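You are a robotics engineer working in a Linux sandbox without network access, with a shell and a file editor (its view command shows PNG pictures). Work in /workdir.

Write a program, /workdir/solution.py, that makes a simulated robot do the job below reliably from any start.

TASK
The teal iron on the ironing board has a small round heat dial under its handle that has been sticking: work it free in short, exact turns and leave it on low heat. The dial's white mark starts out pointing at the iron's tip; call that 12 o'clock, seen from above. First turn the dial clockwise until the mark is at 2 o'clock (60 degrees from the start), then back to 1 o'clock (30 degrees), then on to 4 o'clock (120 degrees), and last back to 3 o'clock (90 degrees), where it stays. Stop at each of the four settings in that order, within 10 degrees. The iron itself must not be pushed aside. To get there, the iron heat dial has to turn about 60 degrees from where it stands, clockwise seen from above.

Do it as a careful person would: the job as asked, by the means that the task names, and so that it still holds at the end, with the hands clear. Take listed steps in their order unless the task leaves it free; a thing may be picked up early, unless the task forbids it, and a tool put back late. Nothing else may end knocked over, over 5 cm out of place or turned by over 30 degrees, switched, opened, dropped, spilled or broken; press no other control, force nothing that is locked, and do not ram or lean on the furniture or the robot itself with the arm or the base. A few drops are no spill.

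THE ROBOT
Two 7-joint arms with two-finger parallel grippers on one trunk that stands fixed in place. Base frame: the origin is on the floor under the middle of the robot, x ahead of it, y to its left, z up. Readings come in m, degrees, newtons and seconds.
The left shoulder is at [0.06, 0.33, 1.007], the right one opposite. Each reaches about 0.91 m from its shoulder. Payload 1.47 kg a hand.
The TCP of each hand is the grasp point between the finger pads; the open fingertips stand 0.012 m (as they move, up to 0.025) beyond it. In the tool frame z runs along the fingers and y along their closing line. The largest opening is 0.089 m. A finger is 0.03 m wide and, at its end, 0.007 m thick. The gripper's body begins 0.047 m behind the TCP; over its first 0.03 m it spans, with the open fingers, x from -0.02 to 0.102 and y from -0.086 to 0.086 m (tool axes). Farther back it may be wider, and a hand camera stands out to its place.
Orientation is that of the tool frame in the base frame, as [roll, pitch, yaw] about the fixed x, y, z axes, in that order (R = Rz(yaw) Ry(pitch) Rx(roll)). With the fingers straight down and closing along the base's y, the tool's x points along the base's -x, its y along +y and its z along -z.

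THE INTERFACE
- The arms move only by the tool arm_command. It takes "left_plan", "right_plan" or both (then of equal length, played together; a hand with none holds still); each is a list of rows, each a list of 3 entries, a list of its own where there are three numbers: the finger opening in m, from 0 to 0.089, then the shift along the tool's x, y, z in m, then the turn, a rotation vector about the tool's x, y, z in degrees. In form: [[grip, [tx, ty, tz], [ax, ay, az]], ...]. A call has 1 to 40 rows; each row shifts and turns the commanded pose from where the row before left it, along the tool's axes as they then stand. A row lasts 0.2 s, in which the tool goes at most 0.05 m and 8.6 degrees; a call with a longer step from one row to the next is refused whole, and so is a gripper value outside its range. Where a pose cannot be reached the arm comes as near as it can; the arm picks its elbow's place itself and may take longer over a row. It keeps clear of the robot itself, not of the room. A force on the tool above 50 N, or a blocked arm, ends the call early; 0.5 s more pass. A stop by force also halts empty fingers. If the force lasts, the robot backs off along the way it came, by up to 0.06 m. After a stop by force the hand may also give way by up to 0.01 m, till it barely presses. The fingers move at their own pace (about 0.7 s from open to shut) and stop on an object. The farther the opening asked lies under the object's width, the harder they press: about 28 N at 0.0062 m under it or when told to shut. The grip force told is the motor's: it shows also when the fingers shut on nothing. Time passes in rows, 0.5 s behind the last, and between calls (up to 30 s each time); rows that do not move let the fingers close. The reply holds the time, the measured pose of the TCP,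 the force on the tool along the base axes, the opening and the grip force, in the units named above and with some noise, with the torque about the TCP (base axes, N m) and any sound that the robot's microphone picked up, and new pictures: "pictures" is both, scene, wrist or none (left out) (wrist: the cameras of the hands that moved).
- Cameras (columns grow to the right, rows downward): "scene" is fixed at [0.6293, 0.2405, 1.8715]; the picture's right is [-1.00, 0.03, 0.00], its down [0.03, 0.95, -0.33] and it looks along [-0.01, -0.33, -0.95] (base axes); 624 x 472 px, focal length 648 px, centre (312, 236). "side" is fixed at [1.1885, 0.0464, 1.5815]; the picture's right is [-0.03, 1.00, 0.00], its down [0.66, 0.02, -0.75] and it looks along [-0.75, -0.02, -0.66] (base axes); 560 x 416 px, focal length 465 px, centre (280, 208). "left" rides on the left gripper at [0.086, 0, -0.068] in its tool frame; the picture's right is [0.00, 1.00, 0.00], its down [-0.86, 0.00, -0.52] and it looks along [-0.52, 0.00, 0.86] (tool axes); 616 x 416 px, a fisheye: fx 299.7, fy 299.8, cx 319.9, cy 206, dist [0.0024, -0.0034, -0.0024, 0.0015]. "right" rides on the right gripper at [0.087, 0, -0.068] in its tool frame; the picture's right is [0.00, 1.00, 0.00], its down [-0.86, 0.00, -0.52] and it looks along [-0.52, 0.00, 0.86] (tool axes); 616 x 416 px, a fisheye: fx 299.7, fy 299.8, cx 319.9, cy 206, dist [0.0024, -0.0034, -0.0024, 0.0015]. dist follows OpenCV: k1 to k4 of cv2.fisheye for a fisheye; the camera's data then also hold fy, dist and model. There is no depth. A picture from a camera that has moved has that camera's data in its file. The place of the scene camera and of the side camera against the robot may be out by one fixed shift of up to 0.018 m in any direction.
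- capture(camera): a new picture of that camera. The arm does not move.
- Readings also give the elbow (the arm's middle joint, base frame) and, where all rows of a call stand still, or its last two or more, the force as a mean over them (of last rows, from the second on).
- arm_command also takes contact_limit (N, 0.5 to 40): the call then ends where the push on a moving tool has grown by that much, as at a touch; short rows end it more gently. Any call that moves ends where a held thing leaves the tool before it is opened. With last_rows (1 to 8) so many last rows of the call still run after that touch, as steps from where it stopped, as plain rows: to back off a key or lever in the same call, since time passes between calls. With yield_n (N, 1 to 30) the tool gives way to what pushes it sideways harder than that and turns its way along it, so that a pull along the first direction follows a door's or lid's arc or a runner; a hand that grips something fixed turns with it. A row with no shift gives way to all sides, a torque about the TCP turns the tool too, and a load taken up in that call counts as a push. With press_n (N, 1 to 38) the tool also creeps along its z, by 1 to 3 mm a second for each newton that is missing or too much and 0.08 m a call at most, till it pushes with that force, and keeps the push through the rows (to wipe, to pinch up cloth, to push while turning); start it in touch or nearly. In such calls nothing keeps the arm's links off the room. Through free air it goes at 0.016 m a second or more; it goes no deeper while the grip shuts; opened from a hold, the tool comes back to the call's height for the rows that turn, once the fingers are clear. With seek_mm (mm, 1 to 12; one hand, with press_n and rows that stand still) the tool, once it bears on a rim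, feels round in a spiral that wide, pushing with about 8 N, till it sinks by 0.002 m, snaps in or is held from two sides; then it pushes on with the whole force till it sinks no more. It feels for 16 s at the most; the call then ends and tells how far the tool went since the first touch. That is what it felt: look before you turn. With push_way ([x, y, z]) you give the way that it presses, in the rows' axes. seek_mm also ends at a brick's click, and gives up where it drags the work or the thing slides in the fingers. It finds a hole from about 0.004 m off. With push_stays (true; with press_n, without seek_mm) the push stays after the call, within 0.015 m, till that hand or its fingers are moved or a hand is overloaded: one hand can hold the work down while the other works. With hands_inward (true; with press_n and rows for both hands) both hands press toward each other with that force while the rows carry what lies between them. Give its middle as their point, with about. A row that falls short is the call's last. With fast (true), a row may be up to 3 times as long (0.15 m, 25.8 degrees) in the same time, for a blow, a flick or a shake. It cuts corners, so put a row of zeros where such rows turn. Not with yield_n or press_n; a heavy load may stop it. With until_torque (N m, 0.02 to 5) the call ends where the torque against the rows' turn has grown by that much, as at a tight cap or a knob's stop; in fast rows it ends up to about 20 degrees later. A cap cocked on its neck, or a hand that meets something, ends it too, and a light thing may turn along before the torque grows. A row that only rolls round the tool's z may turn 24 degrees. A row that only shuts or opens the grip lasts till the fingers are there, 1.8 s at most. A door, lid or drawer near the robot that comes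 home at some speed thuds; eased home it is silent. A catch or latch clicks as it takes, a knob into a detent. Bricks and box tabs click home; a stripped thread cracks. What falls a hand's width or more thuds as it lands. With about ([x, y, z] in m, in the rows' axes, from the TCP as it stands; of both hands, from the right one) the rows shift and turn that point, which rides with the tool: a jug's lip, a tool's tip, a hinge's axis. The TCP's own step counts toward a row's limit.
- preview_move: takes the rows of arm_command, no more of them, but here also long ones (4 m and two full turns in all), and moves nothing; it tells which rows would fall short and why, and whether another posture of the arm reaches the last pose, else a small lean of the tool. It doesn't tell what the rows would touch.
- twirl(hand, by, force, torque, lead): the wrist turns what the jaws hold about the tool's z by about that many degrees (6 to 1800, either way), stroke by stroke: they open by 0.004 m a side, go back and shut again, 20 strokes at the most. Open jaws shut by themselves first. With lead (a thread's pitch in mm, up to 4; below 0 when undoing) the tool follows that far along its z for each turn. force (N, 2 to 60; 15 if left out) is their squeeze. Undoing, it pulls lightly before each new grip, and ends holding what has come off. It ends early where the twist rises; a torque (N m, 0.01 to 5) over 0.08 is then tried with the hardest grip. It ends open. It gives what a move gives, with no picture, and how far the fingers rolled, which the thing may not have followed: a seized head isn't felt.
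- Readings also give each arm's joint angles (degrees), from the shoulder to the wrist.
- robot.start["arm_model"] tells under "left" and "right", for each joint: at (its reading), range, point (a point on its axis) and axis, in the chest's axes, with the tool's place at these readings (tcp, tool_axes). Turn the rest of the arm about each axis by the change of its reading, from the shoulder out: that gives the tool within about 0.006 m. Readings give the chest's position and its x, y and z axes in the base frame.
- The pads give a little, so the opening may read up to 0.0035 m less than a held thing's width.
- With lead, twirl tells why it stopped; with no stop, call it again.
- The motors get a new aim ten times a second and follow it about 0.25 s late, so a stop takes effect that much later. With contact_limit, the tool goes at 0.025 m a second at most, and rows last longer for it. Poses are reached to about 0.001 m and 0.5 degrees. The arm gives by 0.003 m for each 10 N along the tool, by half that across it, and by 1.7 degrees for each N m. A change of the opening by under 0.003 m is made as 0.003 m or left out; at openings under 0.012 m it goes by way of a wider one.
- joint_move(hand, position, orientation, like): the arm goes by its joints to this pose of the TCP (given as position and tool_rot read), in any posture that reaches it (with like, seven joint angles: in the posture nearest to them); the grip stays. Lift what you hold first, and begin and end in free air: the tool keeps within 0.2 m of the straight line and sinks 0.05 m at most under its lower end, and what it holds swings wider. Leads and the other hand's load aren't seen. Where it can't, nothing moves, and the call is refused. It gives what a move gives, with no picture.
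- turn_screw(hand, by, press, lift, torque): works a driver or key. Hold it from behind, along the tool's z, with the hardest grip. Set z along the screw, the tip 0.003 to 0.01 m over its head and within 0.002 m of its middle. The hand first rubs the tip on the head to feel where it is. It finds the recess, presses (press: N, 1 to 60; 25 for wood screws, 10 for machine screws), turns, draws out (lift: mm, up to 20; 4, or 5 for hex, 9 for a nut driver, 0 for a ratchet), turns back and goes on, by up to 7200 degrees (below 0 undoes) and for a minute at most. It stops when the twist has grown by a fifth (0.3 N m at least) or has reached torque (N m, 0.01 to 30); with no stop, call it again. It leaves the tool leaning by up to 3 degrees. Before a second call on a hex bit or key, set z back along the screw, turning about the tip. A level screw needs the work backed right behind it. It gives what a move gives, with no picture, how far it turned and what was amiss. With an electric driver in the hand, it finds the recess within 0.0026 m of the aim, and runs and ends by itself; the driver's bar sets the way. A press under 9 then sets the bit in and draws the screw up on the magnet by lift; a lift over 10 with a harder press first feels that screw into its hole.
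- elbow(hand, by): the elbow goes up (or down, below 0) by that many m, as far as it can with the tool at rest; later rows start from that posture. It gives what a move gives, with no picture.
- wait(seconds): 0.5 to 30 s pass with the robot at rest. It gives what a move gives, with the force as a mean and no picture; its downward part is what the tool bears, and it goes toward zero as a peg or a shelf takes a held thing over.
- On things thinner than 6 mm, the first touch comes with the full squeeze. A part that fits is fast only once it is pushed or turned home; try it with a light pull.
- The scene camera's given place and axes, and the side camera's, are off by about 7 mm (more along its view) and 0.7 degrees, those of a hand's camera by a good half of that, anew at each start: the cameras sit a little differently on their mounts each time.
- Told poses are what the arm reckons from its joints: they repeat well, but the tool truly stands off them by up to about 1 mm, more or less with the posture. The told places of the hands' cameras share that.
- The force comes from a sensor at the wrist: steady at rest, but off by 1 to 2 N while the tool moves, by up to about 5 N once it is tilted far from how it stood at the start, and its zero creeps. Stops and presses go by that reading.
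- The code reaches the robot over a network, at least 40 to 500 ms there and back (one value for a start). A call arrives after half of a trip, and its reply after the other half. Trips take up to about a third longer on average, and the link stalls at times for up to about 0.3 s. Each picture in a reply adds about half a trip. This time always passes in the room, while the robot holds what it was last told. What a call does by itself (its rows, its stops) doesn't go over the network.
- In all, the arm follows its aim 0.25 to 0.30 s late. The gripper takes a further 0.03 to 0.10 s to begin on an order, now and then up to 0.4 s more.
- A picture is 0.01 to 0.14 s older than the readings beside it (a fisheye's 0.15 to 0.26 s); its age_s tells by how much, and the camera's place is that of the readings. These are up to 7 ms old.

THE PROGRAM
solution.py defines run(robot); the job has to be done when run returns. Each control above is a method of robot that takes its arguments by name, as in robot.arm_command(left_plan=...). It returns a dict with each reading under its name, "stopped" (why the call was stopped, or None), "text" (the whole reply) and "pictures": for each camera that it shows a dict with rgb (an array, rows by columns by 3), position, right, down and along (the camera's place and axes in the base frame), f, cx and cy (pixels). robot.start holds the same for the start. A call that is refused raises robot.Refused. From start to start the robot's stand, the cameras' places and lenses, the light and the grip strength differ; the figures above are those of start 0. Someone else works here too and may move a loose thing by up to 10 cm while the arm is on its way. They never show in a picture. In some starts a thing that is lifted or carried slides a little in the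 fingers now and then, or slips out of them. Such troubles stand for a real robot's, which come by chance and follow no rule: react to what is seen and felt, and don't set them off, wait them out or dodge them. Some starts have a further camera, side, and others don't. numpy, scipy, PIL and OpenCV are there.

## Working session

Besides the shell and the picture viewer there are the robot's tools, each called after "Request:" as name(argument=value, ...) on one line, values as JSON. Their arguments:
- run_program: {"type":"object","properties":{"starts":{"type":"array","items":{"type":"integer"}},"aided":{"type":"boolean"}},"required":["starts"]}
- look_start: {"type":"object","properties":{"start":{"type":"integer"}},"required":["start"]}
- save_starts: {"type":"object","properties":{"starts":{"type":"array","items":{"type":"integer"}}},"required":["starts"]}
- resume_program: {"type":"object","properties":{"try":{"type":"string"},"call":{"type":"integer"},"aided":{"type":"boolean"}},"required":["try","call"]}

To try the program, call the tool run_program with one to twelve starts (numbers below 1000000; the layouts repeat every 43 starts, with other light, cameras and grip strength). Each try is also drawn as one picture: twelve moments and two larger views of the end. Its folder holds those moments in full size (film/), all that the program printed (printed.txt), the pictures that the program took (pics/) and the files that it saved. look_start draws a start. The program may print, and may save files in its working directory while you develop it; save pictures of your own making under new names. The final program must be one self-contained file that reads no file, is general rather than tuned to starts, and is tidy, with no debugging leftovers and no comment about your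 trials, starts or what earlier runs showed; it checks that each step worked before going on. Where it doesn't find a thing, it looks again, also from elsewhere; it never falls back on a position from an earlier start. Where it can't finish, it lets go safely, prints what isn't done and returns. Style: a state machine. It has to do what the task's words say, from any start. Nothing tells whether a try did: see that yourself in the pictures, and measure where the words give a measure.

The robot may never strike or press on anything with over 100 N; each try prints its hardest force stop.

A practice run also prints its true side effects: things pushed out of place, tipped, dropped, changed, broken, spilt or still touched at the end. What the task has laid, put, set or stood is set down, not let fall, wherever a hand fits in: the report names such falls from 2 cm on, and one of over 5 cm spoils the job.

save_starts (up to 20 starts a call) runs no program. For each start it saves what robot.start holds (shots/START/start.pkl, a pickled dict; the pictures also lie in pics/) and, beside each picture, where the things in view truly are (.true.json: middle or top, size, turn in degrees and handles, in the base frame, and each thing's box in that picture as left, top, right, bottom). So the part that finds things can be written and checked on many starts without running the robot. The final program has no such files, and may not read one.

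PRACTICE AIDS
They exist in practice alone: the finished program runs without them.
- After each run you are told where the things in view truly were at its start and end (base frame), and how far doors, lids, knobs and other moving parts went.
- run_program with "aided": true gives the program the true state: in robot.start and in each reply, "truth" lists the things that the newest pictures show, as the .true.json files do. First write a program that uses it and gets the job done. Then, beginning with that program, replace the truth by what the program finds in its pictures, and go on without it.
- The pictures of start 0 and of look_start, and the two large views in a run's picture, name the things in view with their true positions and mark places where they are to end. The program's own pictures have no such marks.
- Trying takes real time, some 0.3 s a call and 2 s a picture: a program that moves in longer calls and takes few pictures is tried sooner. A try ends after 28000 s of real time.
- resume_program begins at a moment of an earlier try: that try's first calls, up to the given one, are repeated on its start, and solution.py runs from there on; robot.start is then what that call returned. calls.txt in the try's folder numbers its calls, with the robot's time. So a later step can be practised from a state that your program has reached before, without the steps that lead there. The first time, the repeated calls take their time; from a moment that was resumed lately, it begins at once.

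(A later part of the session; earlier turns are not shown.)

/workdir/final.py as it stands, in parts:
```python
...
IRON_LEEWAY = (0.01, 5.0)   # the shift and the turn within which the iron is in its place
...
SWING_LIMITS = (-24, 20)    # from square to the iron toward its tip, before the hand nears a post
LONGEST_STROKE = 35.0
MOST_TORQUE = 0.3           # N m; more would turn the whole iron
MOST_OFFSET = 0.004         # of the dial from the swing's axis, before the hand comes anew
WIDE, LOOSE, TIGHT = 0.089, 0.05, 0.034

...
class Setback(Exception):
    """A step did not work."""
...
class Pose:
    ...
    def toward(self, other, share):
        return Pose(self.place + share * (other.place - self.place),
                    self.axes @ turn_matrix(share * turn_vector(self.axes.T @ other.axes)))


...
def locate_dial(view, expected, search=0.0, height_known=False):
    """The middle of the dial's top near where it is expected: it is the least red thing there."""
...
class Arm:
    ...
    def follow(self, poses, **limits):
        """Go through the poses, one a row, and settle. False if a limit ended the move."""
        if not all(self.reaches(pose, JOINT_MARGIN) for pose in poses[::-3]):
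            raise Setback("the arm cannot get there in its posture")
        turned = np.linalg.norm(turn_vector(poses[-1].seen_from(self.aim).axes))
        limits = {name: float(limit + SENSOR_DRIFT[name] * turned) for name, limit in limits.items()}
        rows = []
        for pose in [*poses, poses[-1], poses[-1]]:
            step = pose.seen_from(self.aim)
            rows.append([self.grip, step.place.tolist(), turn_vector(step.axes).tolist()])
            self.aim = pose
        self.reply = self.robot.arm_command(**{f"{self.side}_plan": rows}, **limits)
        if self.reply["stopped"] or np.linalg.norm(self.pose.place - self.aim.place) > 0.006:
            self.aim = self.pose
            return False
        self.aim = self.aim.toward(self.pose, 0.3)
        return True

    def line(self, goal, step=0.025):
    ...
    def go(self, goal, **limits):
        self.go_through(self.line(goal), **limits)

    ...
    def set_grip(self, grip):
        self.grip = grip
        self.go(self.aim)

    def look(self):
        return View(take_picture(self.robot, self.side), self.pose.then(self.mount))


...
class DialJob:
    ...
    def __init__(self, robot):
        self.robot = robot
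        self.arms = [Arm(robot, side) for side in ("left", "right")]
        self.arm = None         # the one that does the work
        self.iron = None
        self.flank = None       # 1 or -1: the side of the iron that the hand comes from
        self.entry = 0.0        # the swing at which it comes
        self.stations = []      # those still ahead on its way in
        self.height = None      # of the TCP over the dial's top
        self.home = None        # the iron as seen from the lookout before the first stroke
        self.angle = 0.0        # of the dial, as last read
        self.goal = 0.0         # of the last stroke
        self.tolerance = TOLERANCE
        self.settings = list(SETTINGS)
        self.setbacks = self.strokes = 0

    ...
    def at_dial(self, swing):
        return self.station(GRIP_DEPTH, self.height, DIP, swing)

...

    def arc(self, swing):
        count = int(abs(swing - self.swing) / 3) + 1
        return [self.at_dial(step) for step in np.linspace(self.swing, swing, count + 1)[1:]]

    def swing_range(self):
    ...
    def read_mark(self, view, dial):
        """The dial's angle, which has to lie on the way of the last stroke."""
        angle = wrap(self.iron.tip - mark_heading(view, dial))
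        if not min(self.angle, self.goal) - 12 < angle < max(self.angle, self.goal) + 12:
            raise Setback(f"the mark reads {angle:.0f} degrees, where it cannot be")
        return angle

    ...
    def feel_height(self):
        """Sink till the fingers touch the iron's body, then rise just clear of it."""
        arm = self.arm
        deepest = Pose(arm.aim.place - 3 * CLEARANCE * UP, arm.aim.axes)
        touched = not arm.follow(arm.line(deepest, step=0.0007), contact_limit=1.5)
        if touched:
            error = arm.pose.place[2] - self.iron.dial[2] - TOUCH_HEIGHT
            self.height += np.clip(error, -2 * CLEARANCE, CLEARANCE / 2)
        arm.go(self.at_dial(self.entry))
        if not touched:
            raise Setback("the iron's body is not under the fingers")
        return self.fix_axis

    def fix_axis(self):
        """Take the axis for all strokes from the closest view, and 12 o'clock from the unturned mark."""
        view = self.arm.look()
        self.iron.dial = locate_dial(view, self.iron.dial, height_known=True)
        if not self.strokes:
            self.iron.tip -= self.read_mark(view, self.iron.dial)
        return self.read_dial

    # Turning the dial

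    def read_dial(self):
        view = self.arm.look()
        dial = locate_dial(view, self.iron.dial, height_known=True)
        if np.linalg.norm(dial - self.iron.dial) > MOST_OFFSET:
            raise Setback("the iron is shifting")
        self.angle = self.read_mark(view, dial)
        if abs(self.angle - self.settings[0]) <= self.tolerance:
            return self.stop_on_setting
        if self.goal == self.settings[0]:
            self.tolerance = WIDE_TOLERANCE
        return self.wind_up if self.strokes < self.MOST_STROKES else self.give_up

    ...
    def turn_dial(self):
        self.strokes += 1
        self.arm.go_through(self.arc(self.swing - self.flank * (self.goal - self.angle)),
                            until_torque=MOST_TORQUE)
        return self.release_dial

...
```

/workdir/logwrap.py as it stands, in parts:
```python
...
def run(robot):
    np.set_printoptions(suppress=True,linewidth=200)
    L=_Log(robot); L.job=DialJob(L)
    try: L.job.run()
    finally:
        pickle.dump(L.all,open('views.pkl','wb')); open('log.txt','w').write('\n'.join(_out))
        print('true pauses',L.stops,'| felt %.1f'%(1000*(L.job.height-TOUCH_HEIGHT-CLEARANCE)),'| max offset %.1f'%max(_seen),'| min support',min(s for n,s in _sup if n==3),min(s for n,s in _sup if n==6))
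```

```bash
cd /workdir && sed -n '18,95p' runs/011_start114/log.txt | cut -c1-200
```

```text
 16 approach     TRUTH 0.0 [0.758, 0.112, 0.939] [0.748, 0.101, 0.936] 45.0 0 est (array([0.7588, 0.1108, 0.9442]), 226.1) h 0.010400000000000001
      seen [-1.3  1.2  0.8] sup (3, 0.9)
 17 approach     piv [0.7301 0.1423] z 0.9552 hd -47.9 dip 1.8 roll 0.1 F [0. 0. 0.] M [0.0, 0.05, -0.12] 0.05 0.0 [  -2   29    5  111  125   60 -149] 
 18 approach     TRUTH 0.0 [0.758, 0.112, 0.939] [0.748, 0.101, 0.936] 45.0 0 est (array([0.7575, 0.112 , 0.945 ]), 226.1) h 0.010400000000000001
      seen [ 0.6 -0.6 -0.8] sup (3, 0.92)
 19 enter        piv [0.7584 0.1108] z 0.9548 hd -47.9 dip 1.8 roll 0.1 F [ 0.2 -0.5 -0.2] M [0.02, 0.06, -0.18] 0.05 0.1 [   1   34    6  103  127   55 -149] 
 20 feel_height  piv [0.7581 0.1109] z 0.9519 hd -47.9 dip 1.8 roll 0.1 F [ 0.8 -0.1 -0.4] M [-0.01, 0.0, -0.12] 0.05 0.1 [   1   34    6  103  127   56 -149] stopped in row 8 (left hand): the force 
 21 feel_height  piv [0.7581 0.1117] z 0.9541 hd -47.8 dip 2.2 roll -0.3 F [ 0.2 -0.1 -0.2] M [0.02, 0.06, -0.13] 0.05 0.0 [   1   34    6  103  126   55 -149] 
 22 fix_axis     TRUTH 0.0 [0.758, 0.112, 0.939] [0.748, 0.101, 0.936] 45.0 0 est (array([0.7581, 0.1114, 0.9442]), 226.1) h 0.009851480349670337
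      seen [-0.1 -0.3  0. ] sup (3, 0.98)
 23 read_dial    TRUTH 0.0 [0.758, 0.112, 0.939] [0.748, 0.101, 0.936] 45.0 0 est (array([0.758 , 0.1111, 0.9442]), 225.0) h 0.009851480349670337
      seen [-0.  0.  0.] sup (3, 0.87)
 24 wind_up      piv [0.7575 0.111 ] z 0.9537 hd -43.5 dip 2.1 roll -0.2 F [ 0.2 -0.  -0.1] M [0.02, 0.07, -0.12] 0.05 0.0 [   2   32    6  105  133   52 -153] 
 25 grip_dial    piv [0.7576 0.1112] z 0.9537 hd -43.6 dip 2.1 roll -0.2 F [ 0.4 -0.4 -0.3] M [0.04, 0.11, -0.15] 0.0409 19.5 [   2   32    6  105  133   53 -153] 
 26 turn_dial    piv [0.7578 0.1113] z 0.9538 hd -58.4 dip 2.3 roll 0.1 F [-0.4 -0.3  0.1] M [0.08, 0.02, -0.13] 0.0409 19.2 [  -1   38    4   96  112   63 -140] 
 27 release_dial piv [0.7581 0.1112] z 0.9542 hd -58.5 dip 2.3 roll 0.1 F [-0.1 -0.  -0.2] M [0.01, 0.03, -0.11] 0.05 0.0 [   0   38    4   96  112   63 -140] 
 28 read_dial    TRUTH 15.1 [0.758, 0.111, 0.939] [0.747, 0.101, 0.936] 45.0 0 est (array([0.758 , 0.1111, 0.9442]), 225.0) h 0.009851480349670337
      seen [-0.3  0.  -0. ] sup (3, 0.92)
 29 wind_up      piv [0.7581 0.1112] z 0.9547 hd -36.3 dip 1.9 roll 0.3 F [ 0.2 -0.2 -0. ] M [-0.01, 0.06, -0.15] 0.05 0.0 [   4   30    7  107  145   49 -160] 
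 30 grip_dial    piv [0.7581 0.1111] z 0.9548 hd -36.4 dip 1.9 roll 0.3 F [ 0.1 -0.1  0.1] M [-0.02, 0.09, -0.13] 0.0405 19.4 [   4   30    7  107  145   49 -160] 
 31 turn_dial    piv [0.7579 0.1112] z 0.9546 hd -66.0 dip 2.0 roll 0.2 F [ 2.5 -1.  -0.7] M [-0.09, 0.23, -0.12] 0.0405 19.4 [  -2   42    3   89  104   69 -134] 
 32 release_dial piv [0.7576 0.1111] z 0.9542 hd -66.0 dip 2.0 roll 0.2 F [ 0.1 -0.2 -0.2] M [0.06, 0.05, -0.13] 0.0496 0.0 [  -2   42    3   90  104   69 -134] 
 33 read_dial    TRUTH 44.5 [0.758, 0.111, 0.939] [0.747, 0.101, 0.936] 45.0 0 est (array([0.758 , 0.1111, 0.9442]), 225.0) h 0.009851480349670337
      seen [-0.2  0.1  0. ] sup (3, 0.94)
 34 wind_up      piv [0.7575 0.111 ] z 0.9536 hd -41.7 dip 1.8 roll -0.1 F [-0.1 -0.1 -0.2] M [-0.02, 0.03, -0.13] 0.0496 0.1 [   2   32    7  105  136   52 -155] 
 35 grip_dial    piv [0.7575 0.1113] z 0.9534 hd -41.2 dip 1.9 roll -0.1 F [-0.  -0.4 -0. ] M [0.02, 0.02, -0.15] 0.0409 19.5 [   3   32    7  106  137   51 -156] 
 36 turn_dial    piv [0.7577 0.111 ] z 0.9538 hd -56.1 dip 2.3 roll 0.0 F [-3.6 -0.   0.1] M [0.05, 0.24, -0.1] 0.0409 19.0 [  -1   37    5   98  115   61 -142] 
 37 release_dial piv [0.7577 0.1109] z 0.9542 hd -56.5 dip 1.9 roll 0.1 F [ 0.1 -0.2 -0.3] M [0.04, 0.06, -0.14] 0.05 0.0 [  -1   37    5   98  115   61 -142] 
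 38 read_dial    TRUTH 59.2 [0.755, 0.11, 0.939] [0.744, 0.1, 0.936] 44.0 0 est (array([0.758 , 0.1111, 0.9442]), 225.0) h 0.009851480349670337
      seen [-2.8 -1.  -0. ] sup (3, 0.94)
 40 wind_up      piv [0.7579 0.1108] z 0.9544 hd -66.4 dip 1.9 roll 0.0 F [-0.  -0.1 -0.2] M [0.06, 0.05, -0.11] 0.05 0.1 [  -2   43    4   89  103   69 -134] 
 41 grip_dial    piv [0.7562 0.1084] z 0.9547 hd -67.0 dip 1.9 roll 0.1 F [0.5 4.4 0.1] M [0.05, 0.21, -0.14] 0.0395 19.8 [  -2   43    4   89  103   70 -134] 
 42 turn_dial    piv [0.7574 0.1094] z 0.9545 hd -35.9 dip 1.8 roll -0.1 F [ 1.2  4.4 -0. ] M [-0.03, 0.06, -0.19] 0.0395 19.4 [   4   30    8  107  146   49 -162] 
 43 release_dial piv [0.7574 0.1093] z 0.9545 hd -35.8 dip 1.8 roll -0.1 F [ 0.3  0.2 -0.1] M [0.01, 0.08, -0.09] 0.0503 0.1 [   4   30    8  107  146   49 -162] 
 44 read_dial    TRUTH 23.3 [0.756, 0.11, 0.939] [0.745, 0.1, 0.936] 44.0 0 est (array([0.758 , 0.1111, 0.9442]), 225.0) h 0.009851480349670337
      seen [-1.7 -0.8  0. ] sup (3, 1.0)
 45 wind_up      piv [0.759  0.1127] z 0.9539 hd -48.0 dip 2.0 roll -0.1 F [-0.1  0.   0. ] M [0.0, 0.04, -0.11] 0.0503 0.1 [   1   34    6  102  126   55 -149] 
 46 grip_dial    piv [0.7571 0.1093] z 0.9539 hd -48.6 dip 1.9 roll -0.0 F [-0.   2.8  1.8] M [0.03, 0.0, -0.14] 0.0401 19.3 [   1   34    7  102  126   56 -149] 
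 47 turn_dial    piv [0.7572 0.1092] z 0.9539 hd -53.9 dip 1.9 roll 0.0 F [0.1 3.1 2.1] M [0.06, 0.01, -0.15] 0.0401 19.7 [   0   36    6  100  118   59 -144] 
 48 release_dial piv [0.758  0.1131] z 0.954 hd -53.4 dip 1.9 roll 0.0 F [-0.1 -0.  -0.4] M [0.0, 0.03, -0.1] 0.0496 0.0 [   0   36    6  100  119   59 -144] 
 49 read_dial    TRUTH 26.3 [0.756, 0.11, 0.939] [0.746, 0.1, 0.936] 44.0 0 est (array([0.758 , 0.1111, 0.9442]), 225.0) h 0.009851480349670337
      seen [-1.9 -1.   0. ] sup (3, 0.96)
 51 wind_up      piv [0.758  0.1127] z 0.9536 hd -42.5 dip 2.2 roll 0.1 F [-0.  -0.4 -0.2] M [-0.01, 0.04, -0.17] 0.0496 0.1 [   2   32    7  105  134   52 -154] 
 52 grip_dial    piv [0.7566 0.1099] z 0.9536 hd -42.7 dip 2.2 roll 0.1 F [ 0.6  3.8 -1.8] M [0.04, 0.05, -0.2] 0.0409 19.6 [   2   32    7  105  135   52 -154] 
 53 turn_dial    piv [0.7568 0.1102] z 0.9536 hd -59.7 dip 1.9 roll 0.2 F [ 0.1  4.  -0.3] M [-0.02, 0.12, -0.16] 0.0409 19.7 [  -1   39    5   95  111   64 -139] 
 54 release_dial piv [0.7568 0.1102] z 0.9536 hd -59.7 dip 1.9 roll 0.2 F [ 0.1 -0.1 -0.3] M [0.05, 0.05, -0.12] 0.05 0.1 [  -1   39    5   95  111   64 -139] 
 55 read_dial    TRUTH 39.0 [0.757, 0.11, 0.939] [0.746, 0.1, 0.936] 44.0 0 est (array([0.758 , 0.1111, 0.9442]), 225.0) h 0.009851480349670337
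      seen [-1.4 -0.7  0. ] sup (3, 0.88)
 56 wind_up      piv [0.7601 0.1136] z 0.9547 hd -33.6 dip 1.9 roll -0.3 F [-0.  -0.4  0. ] M [-0.03, 0.03, -0.17] 0.05 0.1 [   5   30    8  107  150   48 -164] 
 57 grip_dial    piv [0.7583 0.109 ] z 0.9545 hd -33.9 dip 1.8 roll -0.2 F [0.3 3.7 2.1] M [0.02, 0.04, -0.19] 0.0401 19.4 [   5   30    8  107  150   48 -164] 
 58 turn_dial    piv [0.7573 0.1087] z 0.9548 hd -68.3 dip 2.3 roll 0.3 F [0.2 4.1 2.2] M [0.03, 0.1, -0.16] 0.0401 19.2 [  -2   44    4   87  101   70 -133] 
 59 release_dial piv [0.7573 0.1087] z 0.9548 hd -68.3 dip 2.3 roll 0.3 F [-0.1 -0.1 -0.2] M [0.04, 0.04, -0.11] 0.0496 0.0 [  -2   44    4   87  101   70 -133] 
 60 read_dial    TRUTH 62.7 [0.756, 0.11, 0.939] [0.746, 0.1, 0.936] 44.0 0 est (array([0.758 , 0.1111, 0.9442]), 225.0) h 0.009851480349670337
      seen [-1.4 -0.9  0. ] sup (3, 0.94)
 61 wind_up      piv [0.7586 0.1143] z 0.954 hd -45.5 dip 1.8 roll -0.2 F [ 0.3  0.3 -0. ] M [0.01, 0.07, -0.19] 0.0496 0.1 [   1   33    7  104  130   54 -151] 
 62 grip_dial    piv [0.7567 0.1102] z 0.9538 hd -46.0 dip 1.8 roll -0.1 F [0.6 4.9 0.5] M [0.1, 0.06, -0.22] 0.0401 19.4 [   1   33    8  104  129   54 -151] 
 63 turn_dial    piv [0.7574 0.1105] z 0.9541 hd -56.3 dip 2.2 roll 0.1 F [0.1 4.9 0.3] M [-0.08, 0.16, -0.18] 0.0401 19.1 [  -1   37    6   98  115   61 -142] 
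 64 release_dial piv [0.7574 0.1104] z 0.9541 hd -56.2 dip 2.2 roll 0.1 F [ 0.1  0.1 -0.3] M [0.04, 0.05, -0.11] 0.0496 0.1 [  -1   37    6   98  115   61 -142] 
 65 read_dial    TRUTH 44.5 [0.757, 0.11, 0.939] [0.747, 0.1, 0.936] 44.0 0 est (array([0.758 , 0.1111, 0.9442]), 225.0) h 0.009851480349670337
      seen [-0.5 -0.8  0. ] sup (3, 0.92)
 66 recover      piv [0.7574 0.1104] z 0.9541 hd -56.3 dip 2.2 roll 0.1 F [-0.   0.  -0.1] M [0.03, 0.04, -0.1] 0.0496 0.1 [  -1   37    6   98  115   61 -142] 
 67 recover      piv [0.7171 0.1772] z 0.9542 hd -56.1 dip 2.1 roll 0.1 F [ 0.1 -0.1 -0.1] M [0.04, 0.06, -0.11] 0.0496 0.1 [  -7   31    4  109  111   68 -143] 
 68 recover      piv [0.5692 0.3025] z 1.003 hd -44.6 dip 27.6 roll -0.2 F [ 0.1 -0.1 -0.2] M [-0.01, 0.05, -0.09] 0.0496 0.0 [ -11  -10   -3  138   85   49 -119] 
 69 find_iron    TRUTH 44.5 [0.757, 0.11, 0.939] [0.747, 0.1, 0.936] 44.0 0 est (array([0.758 , 0.1111, 0.9442]), 225.0) h 0.009851480349670337
 70 find_iron    TRUTH 44.5 [0.757, 0.11, 0.939] [0.747, 0.1, 0.936] 44.0 0 est (array([0.758 , 0.1111, 0.9442]), 225.0) h 0.009851480349670337
 71 find_iron    TRUTH 44.5 [0.757, 0.11, 0.939] [0.747, 0.1, 0.936] 44.0 0 est (array([0.758 , 0.1111, 0.9442]), 225.0) h 0.009851480349670337
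 72 find_iron    TRUTH 44.5 [0.757, 0.11, 0.939] [0.747, 0.1, 0.936] 44.0 0 est (array([0.758 , 0.1111, 0.9442]), 225.0) h 0.009851480349670337
 73 go_to_lookout piv [0.5678 0.3028] z 1.0579 hd -46.5 dip 28.0 roll 0.2 F [ 0.3  0.  -0.1] M [0.01, 0.05, -0.07] 0.0496 0.0 [ -12  -14   -3  134   76   52 -108] 
 74 sight_iron   TRUTH 44.5 [0.757, 0.11, 0.939] [0.747, 0.1, 0.936] 44.0 0 est (array([0.7529, 0.1085, 0.9481]), 223.6) h 0.009851480349670337
 75 sight_iron   piv [0.579 0.294] z 1.0006 hd -45.3 dip 28.0 roll -0.4 F [-0.  -0.1 -0.1] M [-0.02, 0.03, -0.07] 0.0496 0.0 [ -10   -7   -2  136   85   48 -119] 
 76 calibrate    piv [0.579  0.2941] z 1.0008 hd -45.3 dip 28.0 roll -0.4 F [-0.1 -0.1  0. ] M [-0.02, 0.03, -0.07] 0.0883 0.0 [ -10   -7   -2  136   85   48 -119] 
 77 calibrate    TRUTH 44.5 [0.757, 0.11, 0.939] [0.747, 0.1, 0.936] 44.0 0 est (array([0.7669, 0.1047, 0.9406]), 224.7) h 0.009851480349670337
 78 calibrate    piv [0.579  0.2941] z 1.0008 hd -45.3 dip 28.0 roll -0.4 F [-0.3  0.1 -0.1] M [-0.03, 0.0, -0.06] 0.0496 0.1 [ -10   -7   -2  136   85   48 -119] 
 79 calibrate    TRUTH 44.5 [0.757, 0.11, 0.939] [0.747, 0.1, 0.936] 44.0 0 est (array([0.7669, 0.1047, 0.9406]), 224.7) h 0.009851480349670337
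 80 sight_dial   TRUTH 44.5 [0.757, 0.11, 0.939] [0.747, 0.1, 0.936] 44.0 0 est (array([0.7669, 0.1047, 0.9406]), 224.7) h 0.009851480349670337
      seen [-8.3  4.2  1. ] sup (3, 0.81)
 81 approach     piv [0.6696 0.2147] z 1.0009 hd -49.8 dip 20.1 roll -0.0 F [ 0.1 -0.1 -0. ] M [0.0, 0.05, -0.09] 0.0496 0.1 [  -5   10    2  120   97   49 -126] 
 82 approach     TRUTH 44.5 [0.757, 0.11, 0.939] [0.747, 0.1, 0.936] 44.0 0 est (array([0.7578, 0.1099, 0.9446]), 226.0) h 0.010400000000000001
```

```bash
cd /workdir && sed -n '18,80p' runs/011_start121/log.txt | cut -c1-200
```

```text
 16 approach     TRUTH 0.0 [0.758, 0.112, 0.939] [0.748, 0.101, 0.936] 45.0 0 est (array([0.7581, 0.1097, 0.9443]), 226.1) h 0.010400000000000001
      seen [-1.2  1.5  1.2] sup (3, 0.88)
 17 approach     piv [0.7289 0.1414] z 0.9558 hd -47.9 dip 1.8 roll 0.1 F [0.7 1.3 0.5] M [0.29, 0.12, 0.16] 0.05 0.0 [  -1   29    4  111  125   60 -149] 
 18 approach     TRUTH 0.0 [0.758, 0.112, 0.939] [0.748, 0.101, 0.936] 45.0 0 est (array([0.757 , 0.1112, 0.9455]), 226.1) h 0.010400000000000001
      seen [ 0.9 -0.7 -0.8] sup (3, 0.88)
 19 enter        piv [0.7574 0.1107] z 0.9548 hd -47.9 dip 1.8 roll 0.1 F [0.6 1.3 0.5] M [0.28, 0.1, 0.16] 0.05 0.0 [   2   34    5  103  127   56 -149] 
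 20 feel_height  piv [0.7575 0.1109] z 0.9524 hd -47.9 dip 1.7 roll 0.0 F [1.3 1.3 0.9] M [0.29, 0.08, 0.19] 0.05 0.0 [   2   34    5  103  127   56 -149] stopped in row 8 (left hand): the force 
 21 feel_height  piv [0.758  0.1098] z 0.9546 hd -47.9 dip 2.2 roll -0.1 F [0.7 1.4 0.8] M [0.3, 0.11, 0.18] 0.05 0.0 [   2   34    5  103  127   55 -148] 
 22 fix_axis     TRUTH 0.0 [0.758, 0.112, 0.939] [0.748, 0.101, 0.936] 45.0 0 est (array([0.7579, 0.1105, 0.9447]), 226.1) h 0.009891516598280935
      seen [-0.1 -0.1 -0. ] sup (3, 0.87)
 23 read_dial    TRUTH 0.0 [0.758, 0.112, 0.939] [0.748, 0.101, 0.936] 45.0 0 est (array([0.7577, 0.1105, 0.9447]), 224.5) h 0.009891516598280935
      seen [ 0. -0. -0.] sup (3, 0.92)
 24 wind_up      piv [0.7579 0.1105] z 0.9541 hd -43.6 dip 2.2 roll -0.1 F [0.7 1.4 0.6] M [0.3, 0.12, 0.17] 0.05 0.1 [   3   32    6  105  133   53 -152] 
 25 grip_dial    piv [0.758  0.1106] z 0.9541 hd -43.6 dip 2.2 roll -0.1 F [0.7 1.6 0.4] M [0.28, 0.11, 0.2] 0.0408 16.6 [   3   32    6  105  133   53 -152] 
 26 turn_dial    piv [0.7574 0.1105] z 0.9538 hd -59.1 dip 2.2 roll 0.2 F [-1.1  1.1  1.3] M [0.37, 0.05, 0.21] 0.0408 16.6 [   0   38    4   96  112   64 -139] 
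 27 release_dial piv [0.7575 0.1105] z 0.9547 hd -59.0 dip 2.2 roll 0.2 F [0.8 1.5 0.8] M [0.33, 0.1, 0.19] 0.05 0.0 [   0   38    4   96  112   64 -139] 
 28 read_dial    TRUTH 15.4 [0.757, 0.111, 0.939] [0.746, 0.101, 0.936] 44.0 0 est (array([0.7577, 0.1105, 0.9447]), 224.5) h 0.009891516598280935
      seen [-1.6 -0.3 -0. ] sup (3, 0.85)
 29 wind_up      piv [0.7582 0.1111] z 0.9545 hd -35.4 dip 1.9 roll -0.0 F [0.6 1.5 0.5] M [0.27, 0.13, 0.18] 0.05 0.1 [   6   30    6  107  147   49 -161] 
 30 grip_dial    piv [0.7573 0.1095] z 0.9544 hd -35.2 dip 1.9 roll 0.0 F [0.4 3.8 0.6] M [0.26, 0.1, 0.14] 0.0405 16.6 [   6   30    6  107  148   49 -162] 
 31 turn_dial    piv [0.7566 0.109 ] z 0.9543 hd -63.9 dip 1.8 roll 0.2 F [1.  5.9 1.3] M [0.25, 0.17, 0.15] 0.0405 16.4 [  -1   41    3   92  107   68 -136] 
 32 release_dial piv [0.7566 0.109 ] z 0.9543 hd -63.9 dip 1.8 roll 0.2 F [0.5 1.5 1.2] M [0.29, 0.06, 0.2] 0.05 0.0 [  -1   41    3   92  107   68 -136] 
 33 read_dial    TRUTH 41.9 [0.757, 0.111, 0.939] [0.746, 0.101, 0.936] 44.0 0 est (array([0.7577, 0.1105, 0.9447]), 224.5) h 0.009891516598280935
      seen [-1.8 -0.5 -0. ] sup (3, 0.88)
 34 wind_up      piv [0.7582 0.1115] z 0.9553 hd -41.1 dip 2.1 roll -0.3 F [0.5 1.5 0.6] M [0.27, 0.1, 0.19] 0.05 0.0 [   4   32    6  106  137   51 -155] 
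 35 grip_dial    piv [0.7572 0.1091] z 0.9556 hd -41.1 dip 2.0 roll -0.2 F [0.5 4.3 1.1] M [0.29, 0.07, 0.13] 0.0401 16.4 [   4   31    6  106  138   51 -156] 
 36 turn_dial    piv [0.7569 0.1091] z 0.9553 hd -57.7 dip 2.0 roll 0.0 F [2.3 6.6 0.6] M [0.28, 0.11, 0.16] 0.0401 16.9 [   0   38    4   97  114   62 -140] 
 37 release_dial piv [0.7568 0.1091] z 0.9553 hd -57.7 dip 2.0 roll 0.0 F [0.5 1.5 1.2] M [0.28, 0.07, 0.2] 0.0496 0.0 [   0   38    4   97  114   62 -140] 
 38 read_dial    TRUTH 54.7 [0.757, 0.111, 0.939] [0.746, 0.1, 0.936] 44.0 0 est (array([0.7577, 0.1105, 0.9447]), 224.5) h 0.009891516598280935
      seen [-1.6 -0.5 -0. ] sup (3, 0.9)
 39 wind_up      piv [0.7589 0.1124] z 0.954 hd -47.3 dip 2.2 roll -0.1 F [0.8 1.3 0.7] M [0.31, 0.12, 0.18] 0.0496 0.0 [   2   34    6  103  127   55 -149] 
 40 grip_dial    piv [0.7571 0.1092] z 0.9539 hd -47.8 dip 2.2 roll -0.0 F [0.9 5.4 0.1] M [0.27, 0.17, 0.13] 0.0408 18.0 [   2   34    6  103  127   55 -149] 
 41 turn_dial    piv [0.7568 0.1092] z 0.9539 hd -52.0 dip 2.3 roll 0.0 F [0.8 4.5 2.3] M [0.31, 0.05, 0.14] 0.0408 17.9 [   1   35    5  101  121   58 -145] 
 42 release_dial piv [0.7584 0.1132] z 0.9539 hd -51.4 dip 2.2 roll 0.0 F [0.5 1.3 1. ] M [0.28, 0.08, 0.17] 0.05 0.0 [   1   35    5  101  121   58 -145] 
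 43 read_dial    TRUTH 56.6 [0.757, 0.111, 0.939] [0.746, 0.1, 0.936] 44.0 0 est (array([0.7577, 0.1105, 0.9447]), 224.5) h 0.009891516598280935
      seen [-1.2 -0.7 -0. ] sup (3, 0.94)
 45 wind_up      piv [0.7593 0.1133] z 0.9549 hd -65.3 dip 2.0 roll 0.0 F [0.8 1.3 1.1] M [0.33, 0.07, 0.18] 0.05 0.0 [  -2   42    3   90  105   69 -135] 
 46 grip_dial    piv [0.7568 0.1095] z 0.9552 hd -65.5 dip 1.8 roll 0.1 F [0.8 5.3 1.4] M [0.22, 0.28, 0.13] 0.0401 16.7 [  -2   42    3   90  105   69 -135] 
 47 turn_dial    piv [0.7581 0.11  ] z 0.9553 hd -37.6 dip 1.7 roll -0.1 F [1.4 5.  1.2] M [0.36, -0.01, 0.08] 0.0401 16.7 [   4   31    7  107  143   50 -159] 
 48 release_dial piv [0.7581 0.1099] z 0.9554 hd -37.6 dip 1.7 roll -0.1 F [0.7 1.2 0.4] M [0.29, 0.14, 0.15] 0.0496 0.0 [   4   31    7  107  143   50 -159] 
 49 read_dial    TRUTH 21.0 [0.758, 0.111, 0.939] [0.748, 0.1, 0.936] 44.0 0 est (array([0.7577, 0.1105, 0.9447]), 224.5) h 0.009891516598280935
      seen [ 0.5 -0.5  0. ] sup (3, 0.92)
 50 wind_up      piv [0.7586 0.1127] z 0.9543 hd -47.0 dip 2.2 roll -0.3 F [0.6 1.5 0.7] M [0.29, 0.1, 0.19] 0.0496 0.1 [   2   33    6  103  128   55 -150] 
 51 grip_dial    piv [0.7576 0.1104] z 0.9541 hd -47.6 dip 2.1 roll -0.3 F [0.7 4.2 1.5] M [0.34, 0.08, 0.13] 0.0405 16.3 [   2   34    6  103  127   55 -149] 
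 52 turn_dial    piv [0.7578 0.1105] z 0.9543 hd -55.7 dip 2.1 roll -0.1 F [1.1 4.7 0.4] M [0.32, 0.08, 0.15] 0.0405 16.8 [   0   37    5   98  116   61 -142] 
 53 release_dial piv [0.7581 0.1117] z 0.9543 hd -55.2 dip 2.1 roll -0.1 F [0.6 1.3 1.1] M [0.3, 0.09, 0.17] 0.05 0.1 [   0   37    5   98  116   60 -142] 
 54 read_dial    TRUTH 25.9 [0.758, 0.111, 0.939] [0.748, 0.1, 0.936] 44.0 0 est (array([0.7577, 0.1105, 0.9447]), 224.5) h 0.009891516598280935
      seen [ 0.2 -0.6 -0. ] sup (3, 0.92)
 56 wind_up      piv [0.7586 0.1117] z 0.9548 hd -42.4 dip 2.1 roll -0.1 F [0.5 1.2 0.6] M [0.26, 0.1, 0.16] 0.05 0.0 [   3   32    6  105  135   52 -154] 
 57 grip_dial    piv [0.7579 0.1103] z 0.9551 hd -42.7 dip 2.1 roll -0.0 F [0.9 3.8 1. ] M [0.28, 0.18, 0.11] 0.0401 16.9 [   3   32    6  105  135   52 -154] 
 58 turn_dial    piv [0.758  0.1104] z 0.9551 hd -60.6 dip 1.8 roll 0.2 F [2.6 4.  1.8] M [0.21, 0.3, 0.14] 0.0401 16.7 [  -1   39    4   94  110   65 -138] 
 59 release_dial piv [0.7585 0.1118] z 0.954 hd -60.6 dip 1.8 roll 0.2 F [0.8 1.4 0.9] M [0.33, 0.09, 0.19] 0.0496 0.1 [  -1   40    4   94  110   65 -138] 
 60 read_dial    TRUTH 43.2 [0.759, 0.111, 0.939] [0.748, 0.1, 0.936] 44.0 0 est (array([0.7577, 0.1105, 0.9447]), 224.5) h 0.009891516598280935
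      seen [ 0.4 -0.5 -0. ] sup (3, 0.87)
 61 wind_up      piv [0.7582 0.1117] z 0.9543 hd -34.3 dip 1.8 roll -0.1 F [0.8 1.1 0.7] M [0.28, 0.15, 0.13] 0.0496 0.1 [   5   30    7  107  149   48 -163] 
 62 grip_dial    piv [0.7575 0.1106] z 0.9544 hd -34.5 dip 1.8 roll -0.1 F [0.8 3.6 1. ] M [0.28, 0.15, 0.11] 0.0401 16.7 [   5   30    7  108  148   49 -162] 
 63 turn_dial    piv [0.7577 0.1106] z 0.9545 hd -64.4 dip 2.1 roll 0.1 F [1.  0.9 3.7] M [0.33, 0.09, 0.15] 0.0401 15.9 [  -2   42    4   91  106   68 -136] 
 64 release_dial piv [0.7573 0.1117] z 0.9544 hd -64.4 dip 2.1 roll 0.1 F [0.8 1.2 1.2] M [0.33, 0.08, 0.17] 0.0496 0.1 [  -2   41    3   91  106   68 -136] 
 65 read_dial    TRUTH 72.8 [0.759, 0.111, 0.939] [0.748, 0.1, 0.936] 44.0 0 est (array([0.7577, 0.1105, 0.9447]), 224.5) h 0.009891516598280935
      seen [ 0.3 -0.6 -0. ] sup (3, 0.92)
 66 wind_up      piv [0.7574 0.1111] z 0.9544 hd -34.1 dip 2.2 roll -0.1 F [0.6 0.9 0.6] M [0.26, 0.12, 0.1] 0.0496 0.0 [   5   30    7  108  149   48 -163] 
 67 grip_dial    piv [0.7572 0.1107] z 0.9543 hd -34.2 dip 2.2 roll -0.2 F [ 1.   2.9 -1.2] M [0.28, 0.11, 0.1] 0.0405 16.4 [   5   30    7  108  149   48 -163] 
 68 turn_dial    piv [0.7573 0.111 ] z 0.9546 hd -65.2 dip 2.0 roll 0.2 F [0.6 4.2 0.4] M [0.34, 0.1, 0.11] 0.0405 16.7 [  -2   42    4   90  105   68 -135] 
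```

```bash
cd /workdir && cat > strokes.py <<'EOF'
import re,sys,glob,numpy as np
for f in sys.argv[1:]:
    L=open(f+'/log.txt').read().split('\n')
    print(f)
    last=np.zeros(3); F0=None; rows=[]
    g=lambda pat,l: np.array([float(x) for x in re.search(pat,l).group(1).replace(',',' ').split()])
    for i,l in enumerate(L):
        if ' wind_up ' in l and 'piv' in l: F0=g(r'F \[(.*?)\]',l); h0=g(r'hd (\S+)',l)[0]; p0=g(r'piv \[(.*?)\]',l); z0=g(r' z (\S+)',l)[0]; d0=g(r'dip (\S+)',l)[0]
        if ' grip_dial ' in l: Fg=g(r'F \[(.*?)\]',l)-F0
        if ' turn_dial ' in l: Ft=g(r'F \[(.*?)\]',l); h1=g(r'hd (\S+)',l)[0]; p1=g(r'piv \[(.*?)\]',l); z1=g(r' z (\S+)',l)[0]; d1=g(r'dip (\S+)',l)[0]
        if ' release_dial ' in l:
            Ft=Ft-g(r'F \[(.*?)\]',l)
            s=g(r'seen \[(.*?)\]',L[i+2])
            print('   %5.0f->%4.0f Fg %-18s Ft %-18s dp %-13s dz %4.1f ddip %4.1f  iron step %s'%(h0,h1,Fg.round(1),Ft.round(1),((p1-p0)*1000).round(1),(z1-z0)*1000,d1-d0,(s-last)[:2].round(1)), '<<<' if np.linalg.norm(s-last)>0.9 else '')
            last=s
EOF
python3 strokes.py runs/011_start{102,101,107,113,117,119,120}
```

```text
runs/011_start102
     -43-> -58 Fg [-0.1  0.  -0.3]   Ft [ 0.3 -0.8  0.2]   dp [-0.3  0.1]   dz -0.4 ddip -0.2  iron step [-0.2 -0. ] 
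     -36-> -66 Fg [ 0.   0.  -0.2]   Ft [-0.3  0.3 -2.8]   dp [-0.1  0.5]   dz -0.8 ddip  0.5  iron step [0.  0.3] 
     -44-> -58 Fg [-0.2 -0.1 -0.3]   Ft [ 0.9 -0.6 -0.2]   dp [-0.2  0.7]   dz -0.4 ddip -0.3  iron step [-0.2 -0.6] 
     -66-> -36 Fg [-0.1  0.5 -0.2]   Ft [0.1 1.5 3.6]      dp [ 0.3 -0.2]   dz  0.5 ddip -0.2  iron step [ 0.9 -0.1] <<<
     -43-> -59 Fg [ 0.  -0.2  0. ]   Ft [ 0.4  2.  -2.2]   dp [0.2 0.2]     dz -0.6 ddip -0.1  iron step [-0.9  0.1] <<<
     -36-> -66 Fg [ 0.1 -0.1  0.2]   Ft [-0.1 -0.4 -0.4]   dp [-0.7  0.7]   dz -0.9 ddip  0.1  iron step [-0.8  0. ] 
     -36-> -66 Fg [0.1 2.4 0. ]      Ft [-0.2  3.8 -0.6]   dp [-0.9 -0.9]   dz -0.3 ddip  0.1  iron step [ 0.3 -0.2] 
     -42-> -59 Fg [-0.2  2.6  1. ]   Ft [-0.1  2.4  2. ]   dp [-1.  -1.8]   dz -0.2 ddip  0.4  iron step [-0.1  0. ] 
     -50-> -53 Fg [0.  2.5 0.9]      Ft [0.2 2.9 1.5]      dp [-0.9 -2.1]   dz -0.2 ddip  0.2  iron step [ 0.3 -0.3] 
     -65-> -37 Fg [ 0.8  2.5 -1.1]   Ft [2.1 3.1 0.4]      dp [-1.1 -2. ]   dz  1.0 ddip -0.4  iron step [ 1.4 -0.4] <<<
runs/011_start101
     -40-> -55 Fg [0.2 0.  0.1]      Ft [0.2 0.9 1.7]      dp [-0.4 -0.2]   dz -0.2 ddip  0.3  iron step [-0.5 -0. ] 
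     -33-> -62 Fg [-0.2  0.1 -0.2]   Ft [ 0.3 -0.5 -0.3]   dp [-0.2  0.3]   dz -0.7 ddip  0.3  iron step [-0.6 -0.5] 
     -40-> -54 Fg [0.  2.4 1.2]      Ft [0.3 2.1 1.6]      dp [-0.6 -1.1]   dz  0.1 ddip  0.5  iron step [0.1 0. ] 
     -62-> -33 Fg [-0.1  3.  -1.5]   Ft [-0.1  0.7  0.1]   dp [ 0.2 -0.3]   dz -0.1 ddip -0.2  iron step [1.3 0.8] <<<
     -38-> -56 Fg [-0.3 -0.2  0. ]   Ft [ 0.3 -0.6  0. ]   dp [-0.4 -0.2]   dz -0.2 ddip  0.0  iron step [-0.4 -0.5] 
     -33-> -62 Fg [0.1 0.4 0. ]      Ft [-0.1 -0.6  0.2]   dp [-0.2 -0.5]   dz -0.2 ddip  0.3  iron step [-0.1 -0.1] 
     -32-> -62 Fg [-0.1  2.4  1. ]   Ft [0.1 1.1 2.3]      dp [-0.2 -0.9]   dz -0.2 ddip  0.2  iron step [-0.3 -0.1] 
     -40-> -55 Fg [-0.1  2.2  1.4]   Ft [0.  2.2 1.6]      dp [-0.5 -1.1]   dz  0.1 ddip  0.4  iron step [ 0.2 -0.3] 
     -62-> -33 Fg [0.1 1.2 1.7]      Ft [-0.1  2.2  0.3]   dp [-0.3  0.1]   dz -0.1 ddip -0.4  iron step [0.7 0.7] <<<
runs/011_start107
     -42-> -56 Fg [ 0.1 -0.1  0. ]   Ft [ 0.9  1.8 -2.8]   dp [0.1 0.5]     dz -0.2 ddip -0.1  iron step [-0.1 -0. ] 
     -34-> -65 Fg [0.2 0.  0. ]      Ft [0.1 1.6 1.3]      dp [0.1 0.2]     dz  0.3 ddip  0.3  iron step [-0.2 -0.5] 
     -42-> -56 Fg [0.1 0.  0.2]      Ft [0.2 2.  0.4]      dp [-0.4 -0.2]   dz  0.1 ddip -0.1  iron step [ 0.1 -0.1] 
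     -64-> -34 Fg [0.  0.9 0. ]      Ft [0.2 1.1 0. ]      dp [-0.8 -0.8]   dz  0.0 ddip -0.4  iron step [0.6 0.3] 
     -41-> -58 Fg [ 0.2 -0.3 -0.2]   Ft [ 0.2 -0.6  0.1]   dp [0.5 0.3]     dz -0.1 ddip  0.1  iron step [-0.2 -0.3] 
     -35-> -64 Fg [-0.1  0.  -0.1]   Ft [0.1 1.9 1.1]      dp [ 0.2 -0.1]   dz  0.3 ddip  0.0  iron step [ 0.1 -0.4] 
     -34-> -64 Fg [-0.2  2.6  0.2]   Ft [1.5 1.  0.1]      dp [ 0.  -0.7]   dz  0.0 ddip -0.2  iron step [-0.3  0. ] 
     -41-> -58 Fg [0.  2.5 0.4]      Ft [0.2 2.5 1. ]      dp [-0.5 -0.6]   dz -0.1 ddip  0.0  iron step [0.1 0.1] 
     -64-> -35 Fg [0.  0.3 0.1]      Ft [-0.1  1.4 -0.6]   dp [-0.8 -0.7]   dz -0.5 ddip -0.2  iron step [0.7 0.2] 
runs/011_start113
     -41-> -56 Fg [0.1 0.1 0.3]      Ft [ 2.2 -0.2 -0.4]   dp [-0.1 -0.2]   dz -0.4 ddip  0.0  iron step [-0.3 -0.1] 
     -34-> -64 Fg [-0.4 -0.2 -0.1]   Ft [0.  0.1 2. ]      dp [-0.2  0.1]   dz -0.1 ddip  0.2  iron step [ 0.1 -0.1] 
     -42-> -56 Fg [-0.3  0.3 -0.4]   Ft [ 0.2 -1.1 -0.1]   dp [ 0.2 -0.2]   dz  0.1 ddip  0.4  iron step [0.4 0. ] 
     -63-> -34 Fg [ 0.1  0.1 -0.1]   Ft [-0.1  0.7  0.2]   dp [-0.2 -0.2]   dz  0.0 ddip -0.2  iron step [0.  0.2] 
     -41-> -56 Fg [0.  1.4 1.5]      Ft [-0.2  1.9  1.9]   dp [-0.1  0. ]   dz  0.1 ddip  0.1  iron step [-0.1  0. ] 
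     -34-> -64 Fg [ 0.   0.2 -0.1]   Ft [ 0.2 -1.4 -0.2]   dp [0.2 0.2]     dz  0.0 ddip  0.1  iron step [-0.2 -0.4] 
     -34-> -63 Fg [ 0.1  0.1 -0.3]   Ft [-0.3 -0.4  0.2]   dp [-0.1  0.1]   dz  0.4 ddip  0.4  iron step [-0.8  0. ] 
     -42-> -56 Fg [ 0.2  2.3 -1.7]   Ft [ 1.2  3.1 -0.9]   dp [-0.2 -0.1]   dz -0.1 ddip  0.3  iron step [ 0.4 -0.1] 
     -63-> -34 Fg [0.  0.4 0. ]      Ft [-0.3  0.9 -0.4]   dp [-0.4 -0.3]   dz  0.2 ddip  0.0  iron step [0.6 0.6] 
runs/011_start117
     -44-> -59 Fg [0.1 0.1 0.4]      Ft [ 0.  -0.6  0. ]   dp [-0.3 -0.4]   dz  0.1 ddip  0.1  iron step [ 0.1 -0.4] 
     -36-> -67 Fg [ 0.4  1.1 -2.6]   Ft [ 0.5  2.5 -2.3]   dp [0.5 0.4]     dz  0.1 ddip  0.0  iron step [0.1 0.1] 
     -42-> -56 Fg [-0.2 -0.1  0.7]   Ft [ 0.2 -2.   1.7]   dp [-0.3 -0.3]   dz  0.3 ddip  0.6  iron step [-0.4  0.3] 
     -66-> -37 Fg [-0.1 -0.1  0.2]   Ft [-0.1  0.8 -0.3]   dp [-0.4 -0.1]   dz -0.1 ddip -0.1  iron step [0.1 0. ] 
     -44-> -59 Fg [-0.1  0.   0.1]   Ft [ 0.  -0.4 -0.1]   dp [-0.1 -0.1]   dz  0.0 ddip  0.1  iron step [ 0.1 -0.2] 
     -37-> -66 Fg [-0.1 -0.1 -0.1]   Ft [ 0.1 -0.9  0.2]   dp [-0.1  0.1]   dz -0.1 ddip  0.1  iron step [-0.2 -0.1] 
     -37-> -67 Fg [ 0.   0.4 -0.1]   Ft [ 2.7 -0.5 -0.2]   dp [-0.2 -0.1]   dz -0.1 ddip  0.0  iron step [0.  0.2] 
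     -44-> -60 Fg [-0.2  0.1 -0.2]   Ft [0.2 0.5 0.1]      dp [0.1 0.1]     dz -0.2 ddip -0.4  iron step [ 0.2 -0.2] 
     -66-> -37 Fg [ 0.2  0.  -0.2]   Ft [ 0.  -0.1  2.8]   dp [-0.2 -0.2]   dz  0.0 ddip -0.1  iron step [0.4 0.1] 
runs/011_start119
     -43-> -58 Fg [0.1 0.  0.2]      Ft [ 0.1 -0.9  0. ]   dp [0.1 0.1]     dz  0.2 ddip -0.1  iron step [ 0.4 -0.3] 
     -35-> -66 Fg [ 0.   0.1 -0.3]   Ft [ 0.4 -1.3 -0.4]   dp [0.3 0.1]     dz  0.2 ddip  0.0  iron step [-0.2  0. ] 
     -44-> -57 Fg [0.  0.2 0. ]      Ft [ 2.8 -0.6 -0.3]   dp [ 0.4 -0.4]   dz  0.2 ddip  0.4  iron step [0.1 0.3] 
     -65-> -36 Fg [ 0.  -0.1  0.3]   Ft [0.1 0.5 0. ]      dp [-0.8  0. ]   dz -0.2 ddip -0.4  iron step [ 0.1 -0.1] 
     -43-> -58 Fg [-0.1 -0.4  0.1]   Ft [-0.1 -2.4 -0.9]   dp [ 0.3 -0.2]   dz  0.1 ddip  0.0  iron step [-0.2 -0.6] 
     -36-> -65 Fg [-0.1  0.1 -0.2]   Ft [ 0.  -1.  -0.1]   dp [ 0.4 -0.5]   dz  0.4 ddip  0.3  iron step [-0.1 -0.1] 
     -36-> -66 Fg [ 0.1 -0.   0.1]   Ft [0.1 1.7 1.5]      dp [0.3 0.1]     dz  0.2 ddip  0.0  iron step [-0.1  0.1] 
     -43-> -58 Fg [-0.1  2.6  0.6]   Ft [0.  2.2 1.3]      dp [-0.1 -0.9]   dz  0.2 ddip  0.4  iron step [ 0.1 -0.1] 
     -64-> -37 Fg [0.  0.  0.1]      Ft [ 0.5  0.9 -2.6]   dp [-1.  -0.4]   dz -0.1 ddip -0.2  iron step [0.3 0.4] 
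runs/011_start120
     -44-> -58 Fg [ 0.  -0.5  0.1]   Ft [ 0.2 -0.7 -0.1]   dp [ 0.4 -0.1]   dz  0.0 ddip -0.1  iron step [ 0.4 -0.1] 
     -34-> -64 Fg [0.  0.2 0. ]      Ft [-0.1 -1.5 -0.1]   dp [0.  0.5]     dz  0.2 ddip  0.3  iron step [-0.4  0. ] 
     -41-> -56 Fg [-0.2  0.4  0. ]   Ft [ 0.3 -0.5 -0.1]   dp [ 0.  -0.5]   dz  0.1 ddip  0.4  iron step [-0.2 -0.4] 
     -66-> -36 Fg [-0.1 -0.2  0.1]   Ft [-0.1  0.7 -0.3]   dp [ 0.  -0.2]   dz  0.1 ddip  0.1  iron step [0.3 0.2] 
     -43-> -59 Fg [ 0.3  0.2 -0.1]   Ft [ 0.  -0.9 -0.3]   dp [ 0.1 -0.2]   dz  0.9 ddip  0.4  iron step [0. 0.] 
     -36-> -66 Fg [-0.1  0.   0.9]   Ft [ 0.6 -1.5 -2.1]   dp [ 0.1 -0.4]   dz  0.0 ddip  0.1  iron step [-0.2 -0.2] 
     -36-> -66 Fg [ 0.  -0.1  0.1]   Ft [ 0.3 -0.6 -0.4]   dp [0.6 0. ]     dz  0.3 ddip  0.3  iron step [0.2 0. ] 
     -43-> -58 Fg [-0.2 -0.2  0.4]   Ft [ 0.3 -1.3 -0.2]   dp [0.  0.1]     dz  0.2 ddip  0.5  iron step [-0.3  0. ] 
     -66-> -37 Fg [ 0.   0.4 -0.2]   Ft [ 0.2  1.  -0.1]   dp [-0.2 -0.4]   dz  0.2 ddip  0.4  iron step [0.8 0.3] 
```

```bash
cd /workdir && python3 - <<'EOF'
s=open('final.py').read()
def rep(a,b):
    global s
    assert s.count(a)==1,(s.count(a),a)
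    s=s.replace(a,b)
rep('''MOST_OFFSET = 0.004         # of the dial from the swing's axis, before the hand comes anew
''','')
rep('''LONGEST_STROKE = 35.0
''','''LONGEST_STROKE = 35.0
TURN_STEP, SWING_STEP = 1.5, 3.0  # a row, with the dial and without it
''')
rep('''        self.aim = self.aim.toward(self.pose, 0.3)
        return True
''','''        if self.grip > TIGHT:  # a free hand shows how far the reckoned aim has strayed
            self.aim = self.aim.toward(self.pose, 0.3)
        return True
''')
rep('''        self.grip = grip
        self.go(self.aim)
''','''        self.grip = grip
        self.reply = self.robot.arm_command(**{f"{self.side}_plan": [[grip, [0, 0, 0], [0, 0, 0]]] * 3})
        if self.reply["stopped"]:
            self.aim = self.pose
            raise Setback(f"the fingers were stopped: {self.reply['stopped']}")
''')
rep('''    def arc(self, swing):
        count = int(abs(swing - self.swing) / 3) + 1
        return [self.at_dial(step) for step in np.linspace(self.swing, swing, count + 1)[1:]]
''','''    def arc(self, swing, step=SWING_STEP):
        count = int(abs(swing - self.swing) / step) + 1
        return [self.at_dial(between) for between in np.linspace(self.swing, swing, count + 1)[1:]]
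''')
rep('''        return self.fix_axis

    def fix_axis(self):
        """Take the axis for all strokes from the closest view, and 12 o'clock from the unturned mark."""
        view = self.arm.look()
        self.iron.dial = locate_dial(view, self.iron.dial, height_known=True)
        if not self.strokes:
            self.iron.tip -= self.read_mark(view, self.iron.dial)
        return self.read_dial
''','''        self.seat = self.iron.dial
        return self.read_dial
''')
rep('''        self.angle = 0.0        # of the dial, as last read
''','''        self.seat = None        # the dial's place as the fingers came round it
        self.angle = 0.0        # of the dial, as last read
''')
rep('''    def read_dial(self):
        view = self.arm.look()
        dial = locate_dial(view, self.iron.dial, height_known=True)
        if np.linalg.norm(dial - self.iron.dial) > MOST_OFFSET:
            raise Setback("the iron is shifting")
        self.angle = self.read_mark(view, dial)
''','''    def read_dial(self):
        """See where the dial is, so that the next grip is centred on it, and how it stands."""
        view = self.arm.look()
        self.iron.dial = locate_dial(view, self.iron.dial, height_known=True)
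        if np.linalg.norm(self.iron.dial - self.seat) > IRON_LEEWAY[0]:
            raise Setback("the iron is shifting")
        if not self.strokes:  # the unturned mark shows best where 12 o'clock is
            self.iron.tip -= self.read_mark(view, self.iron.dial)
        self.angle = self.read_mark(view, self.iron.dial)
''')
rep('''self.arc(self.swing - self.flank * (self.goal - self.angle)),''','''self.arc(self.swing - self.flank * (self.goal - self.angle), TURN_STEP),''')
open('final.py','w').write(s)
s=open('strokes.py').read()
s=s.replace("            last=s\n","")
open('strokes.py','w').write(s)
s=open('logwrap.py').read()
s=s.replace("max offset %.1f'%max(_seen)","steps',np.round(_seen,1),'")
s=s.replace(",'| steps',np.round(_seen,1),',",",'| steps',np.round(_seen,1),")
open('logwrap.py','w').write(s)
EOF
tail -2 logwrap.py; cat final.py logwrap.py > solution.py; python3 -c "import solution"
```

```text
        pickle.dump(L.all,open('views.pkl','wb')); open('log.txt','w').write('\n'.join(_out))
        print('true pauses',L.stops,'| felt %.1f'%(1000*(L.job.height-TOUCH_HEIGHT-CLEARANCE)),'| steps',np.round(_seen,1),'| min support',min(s for n,s in _sup if n==3),min(s for n,s in _sup if n==6))
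```

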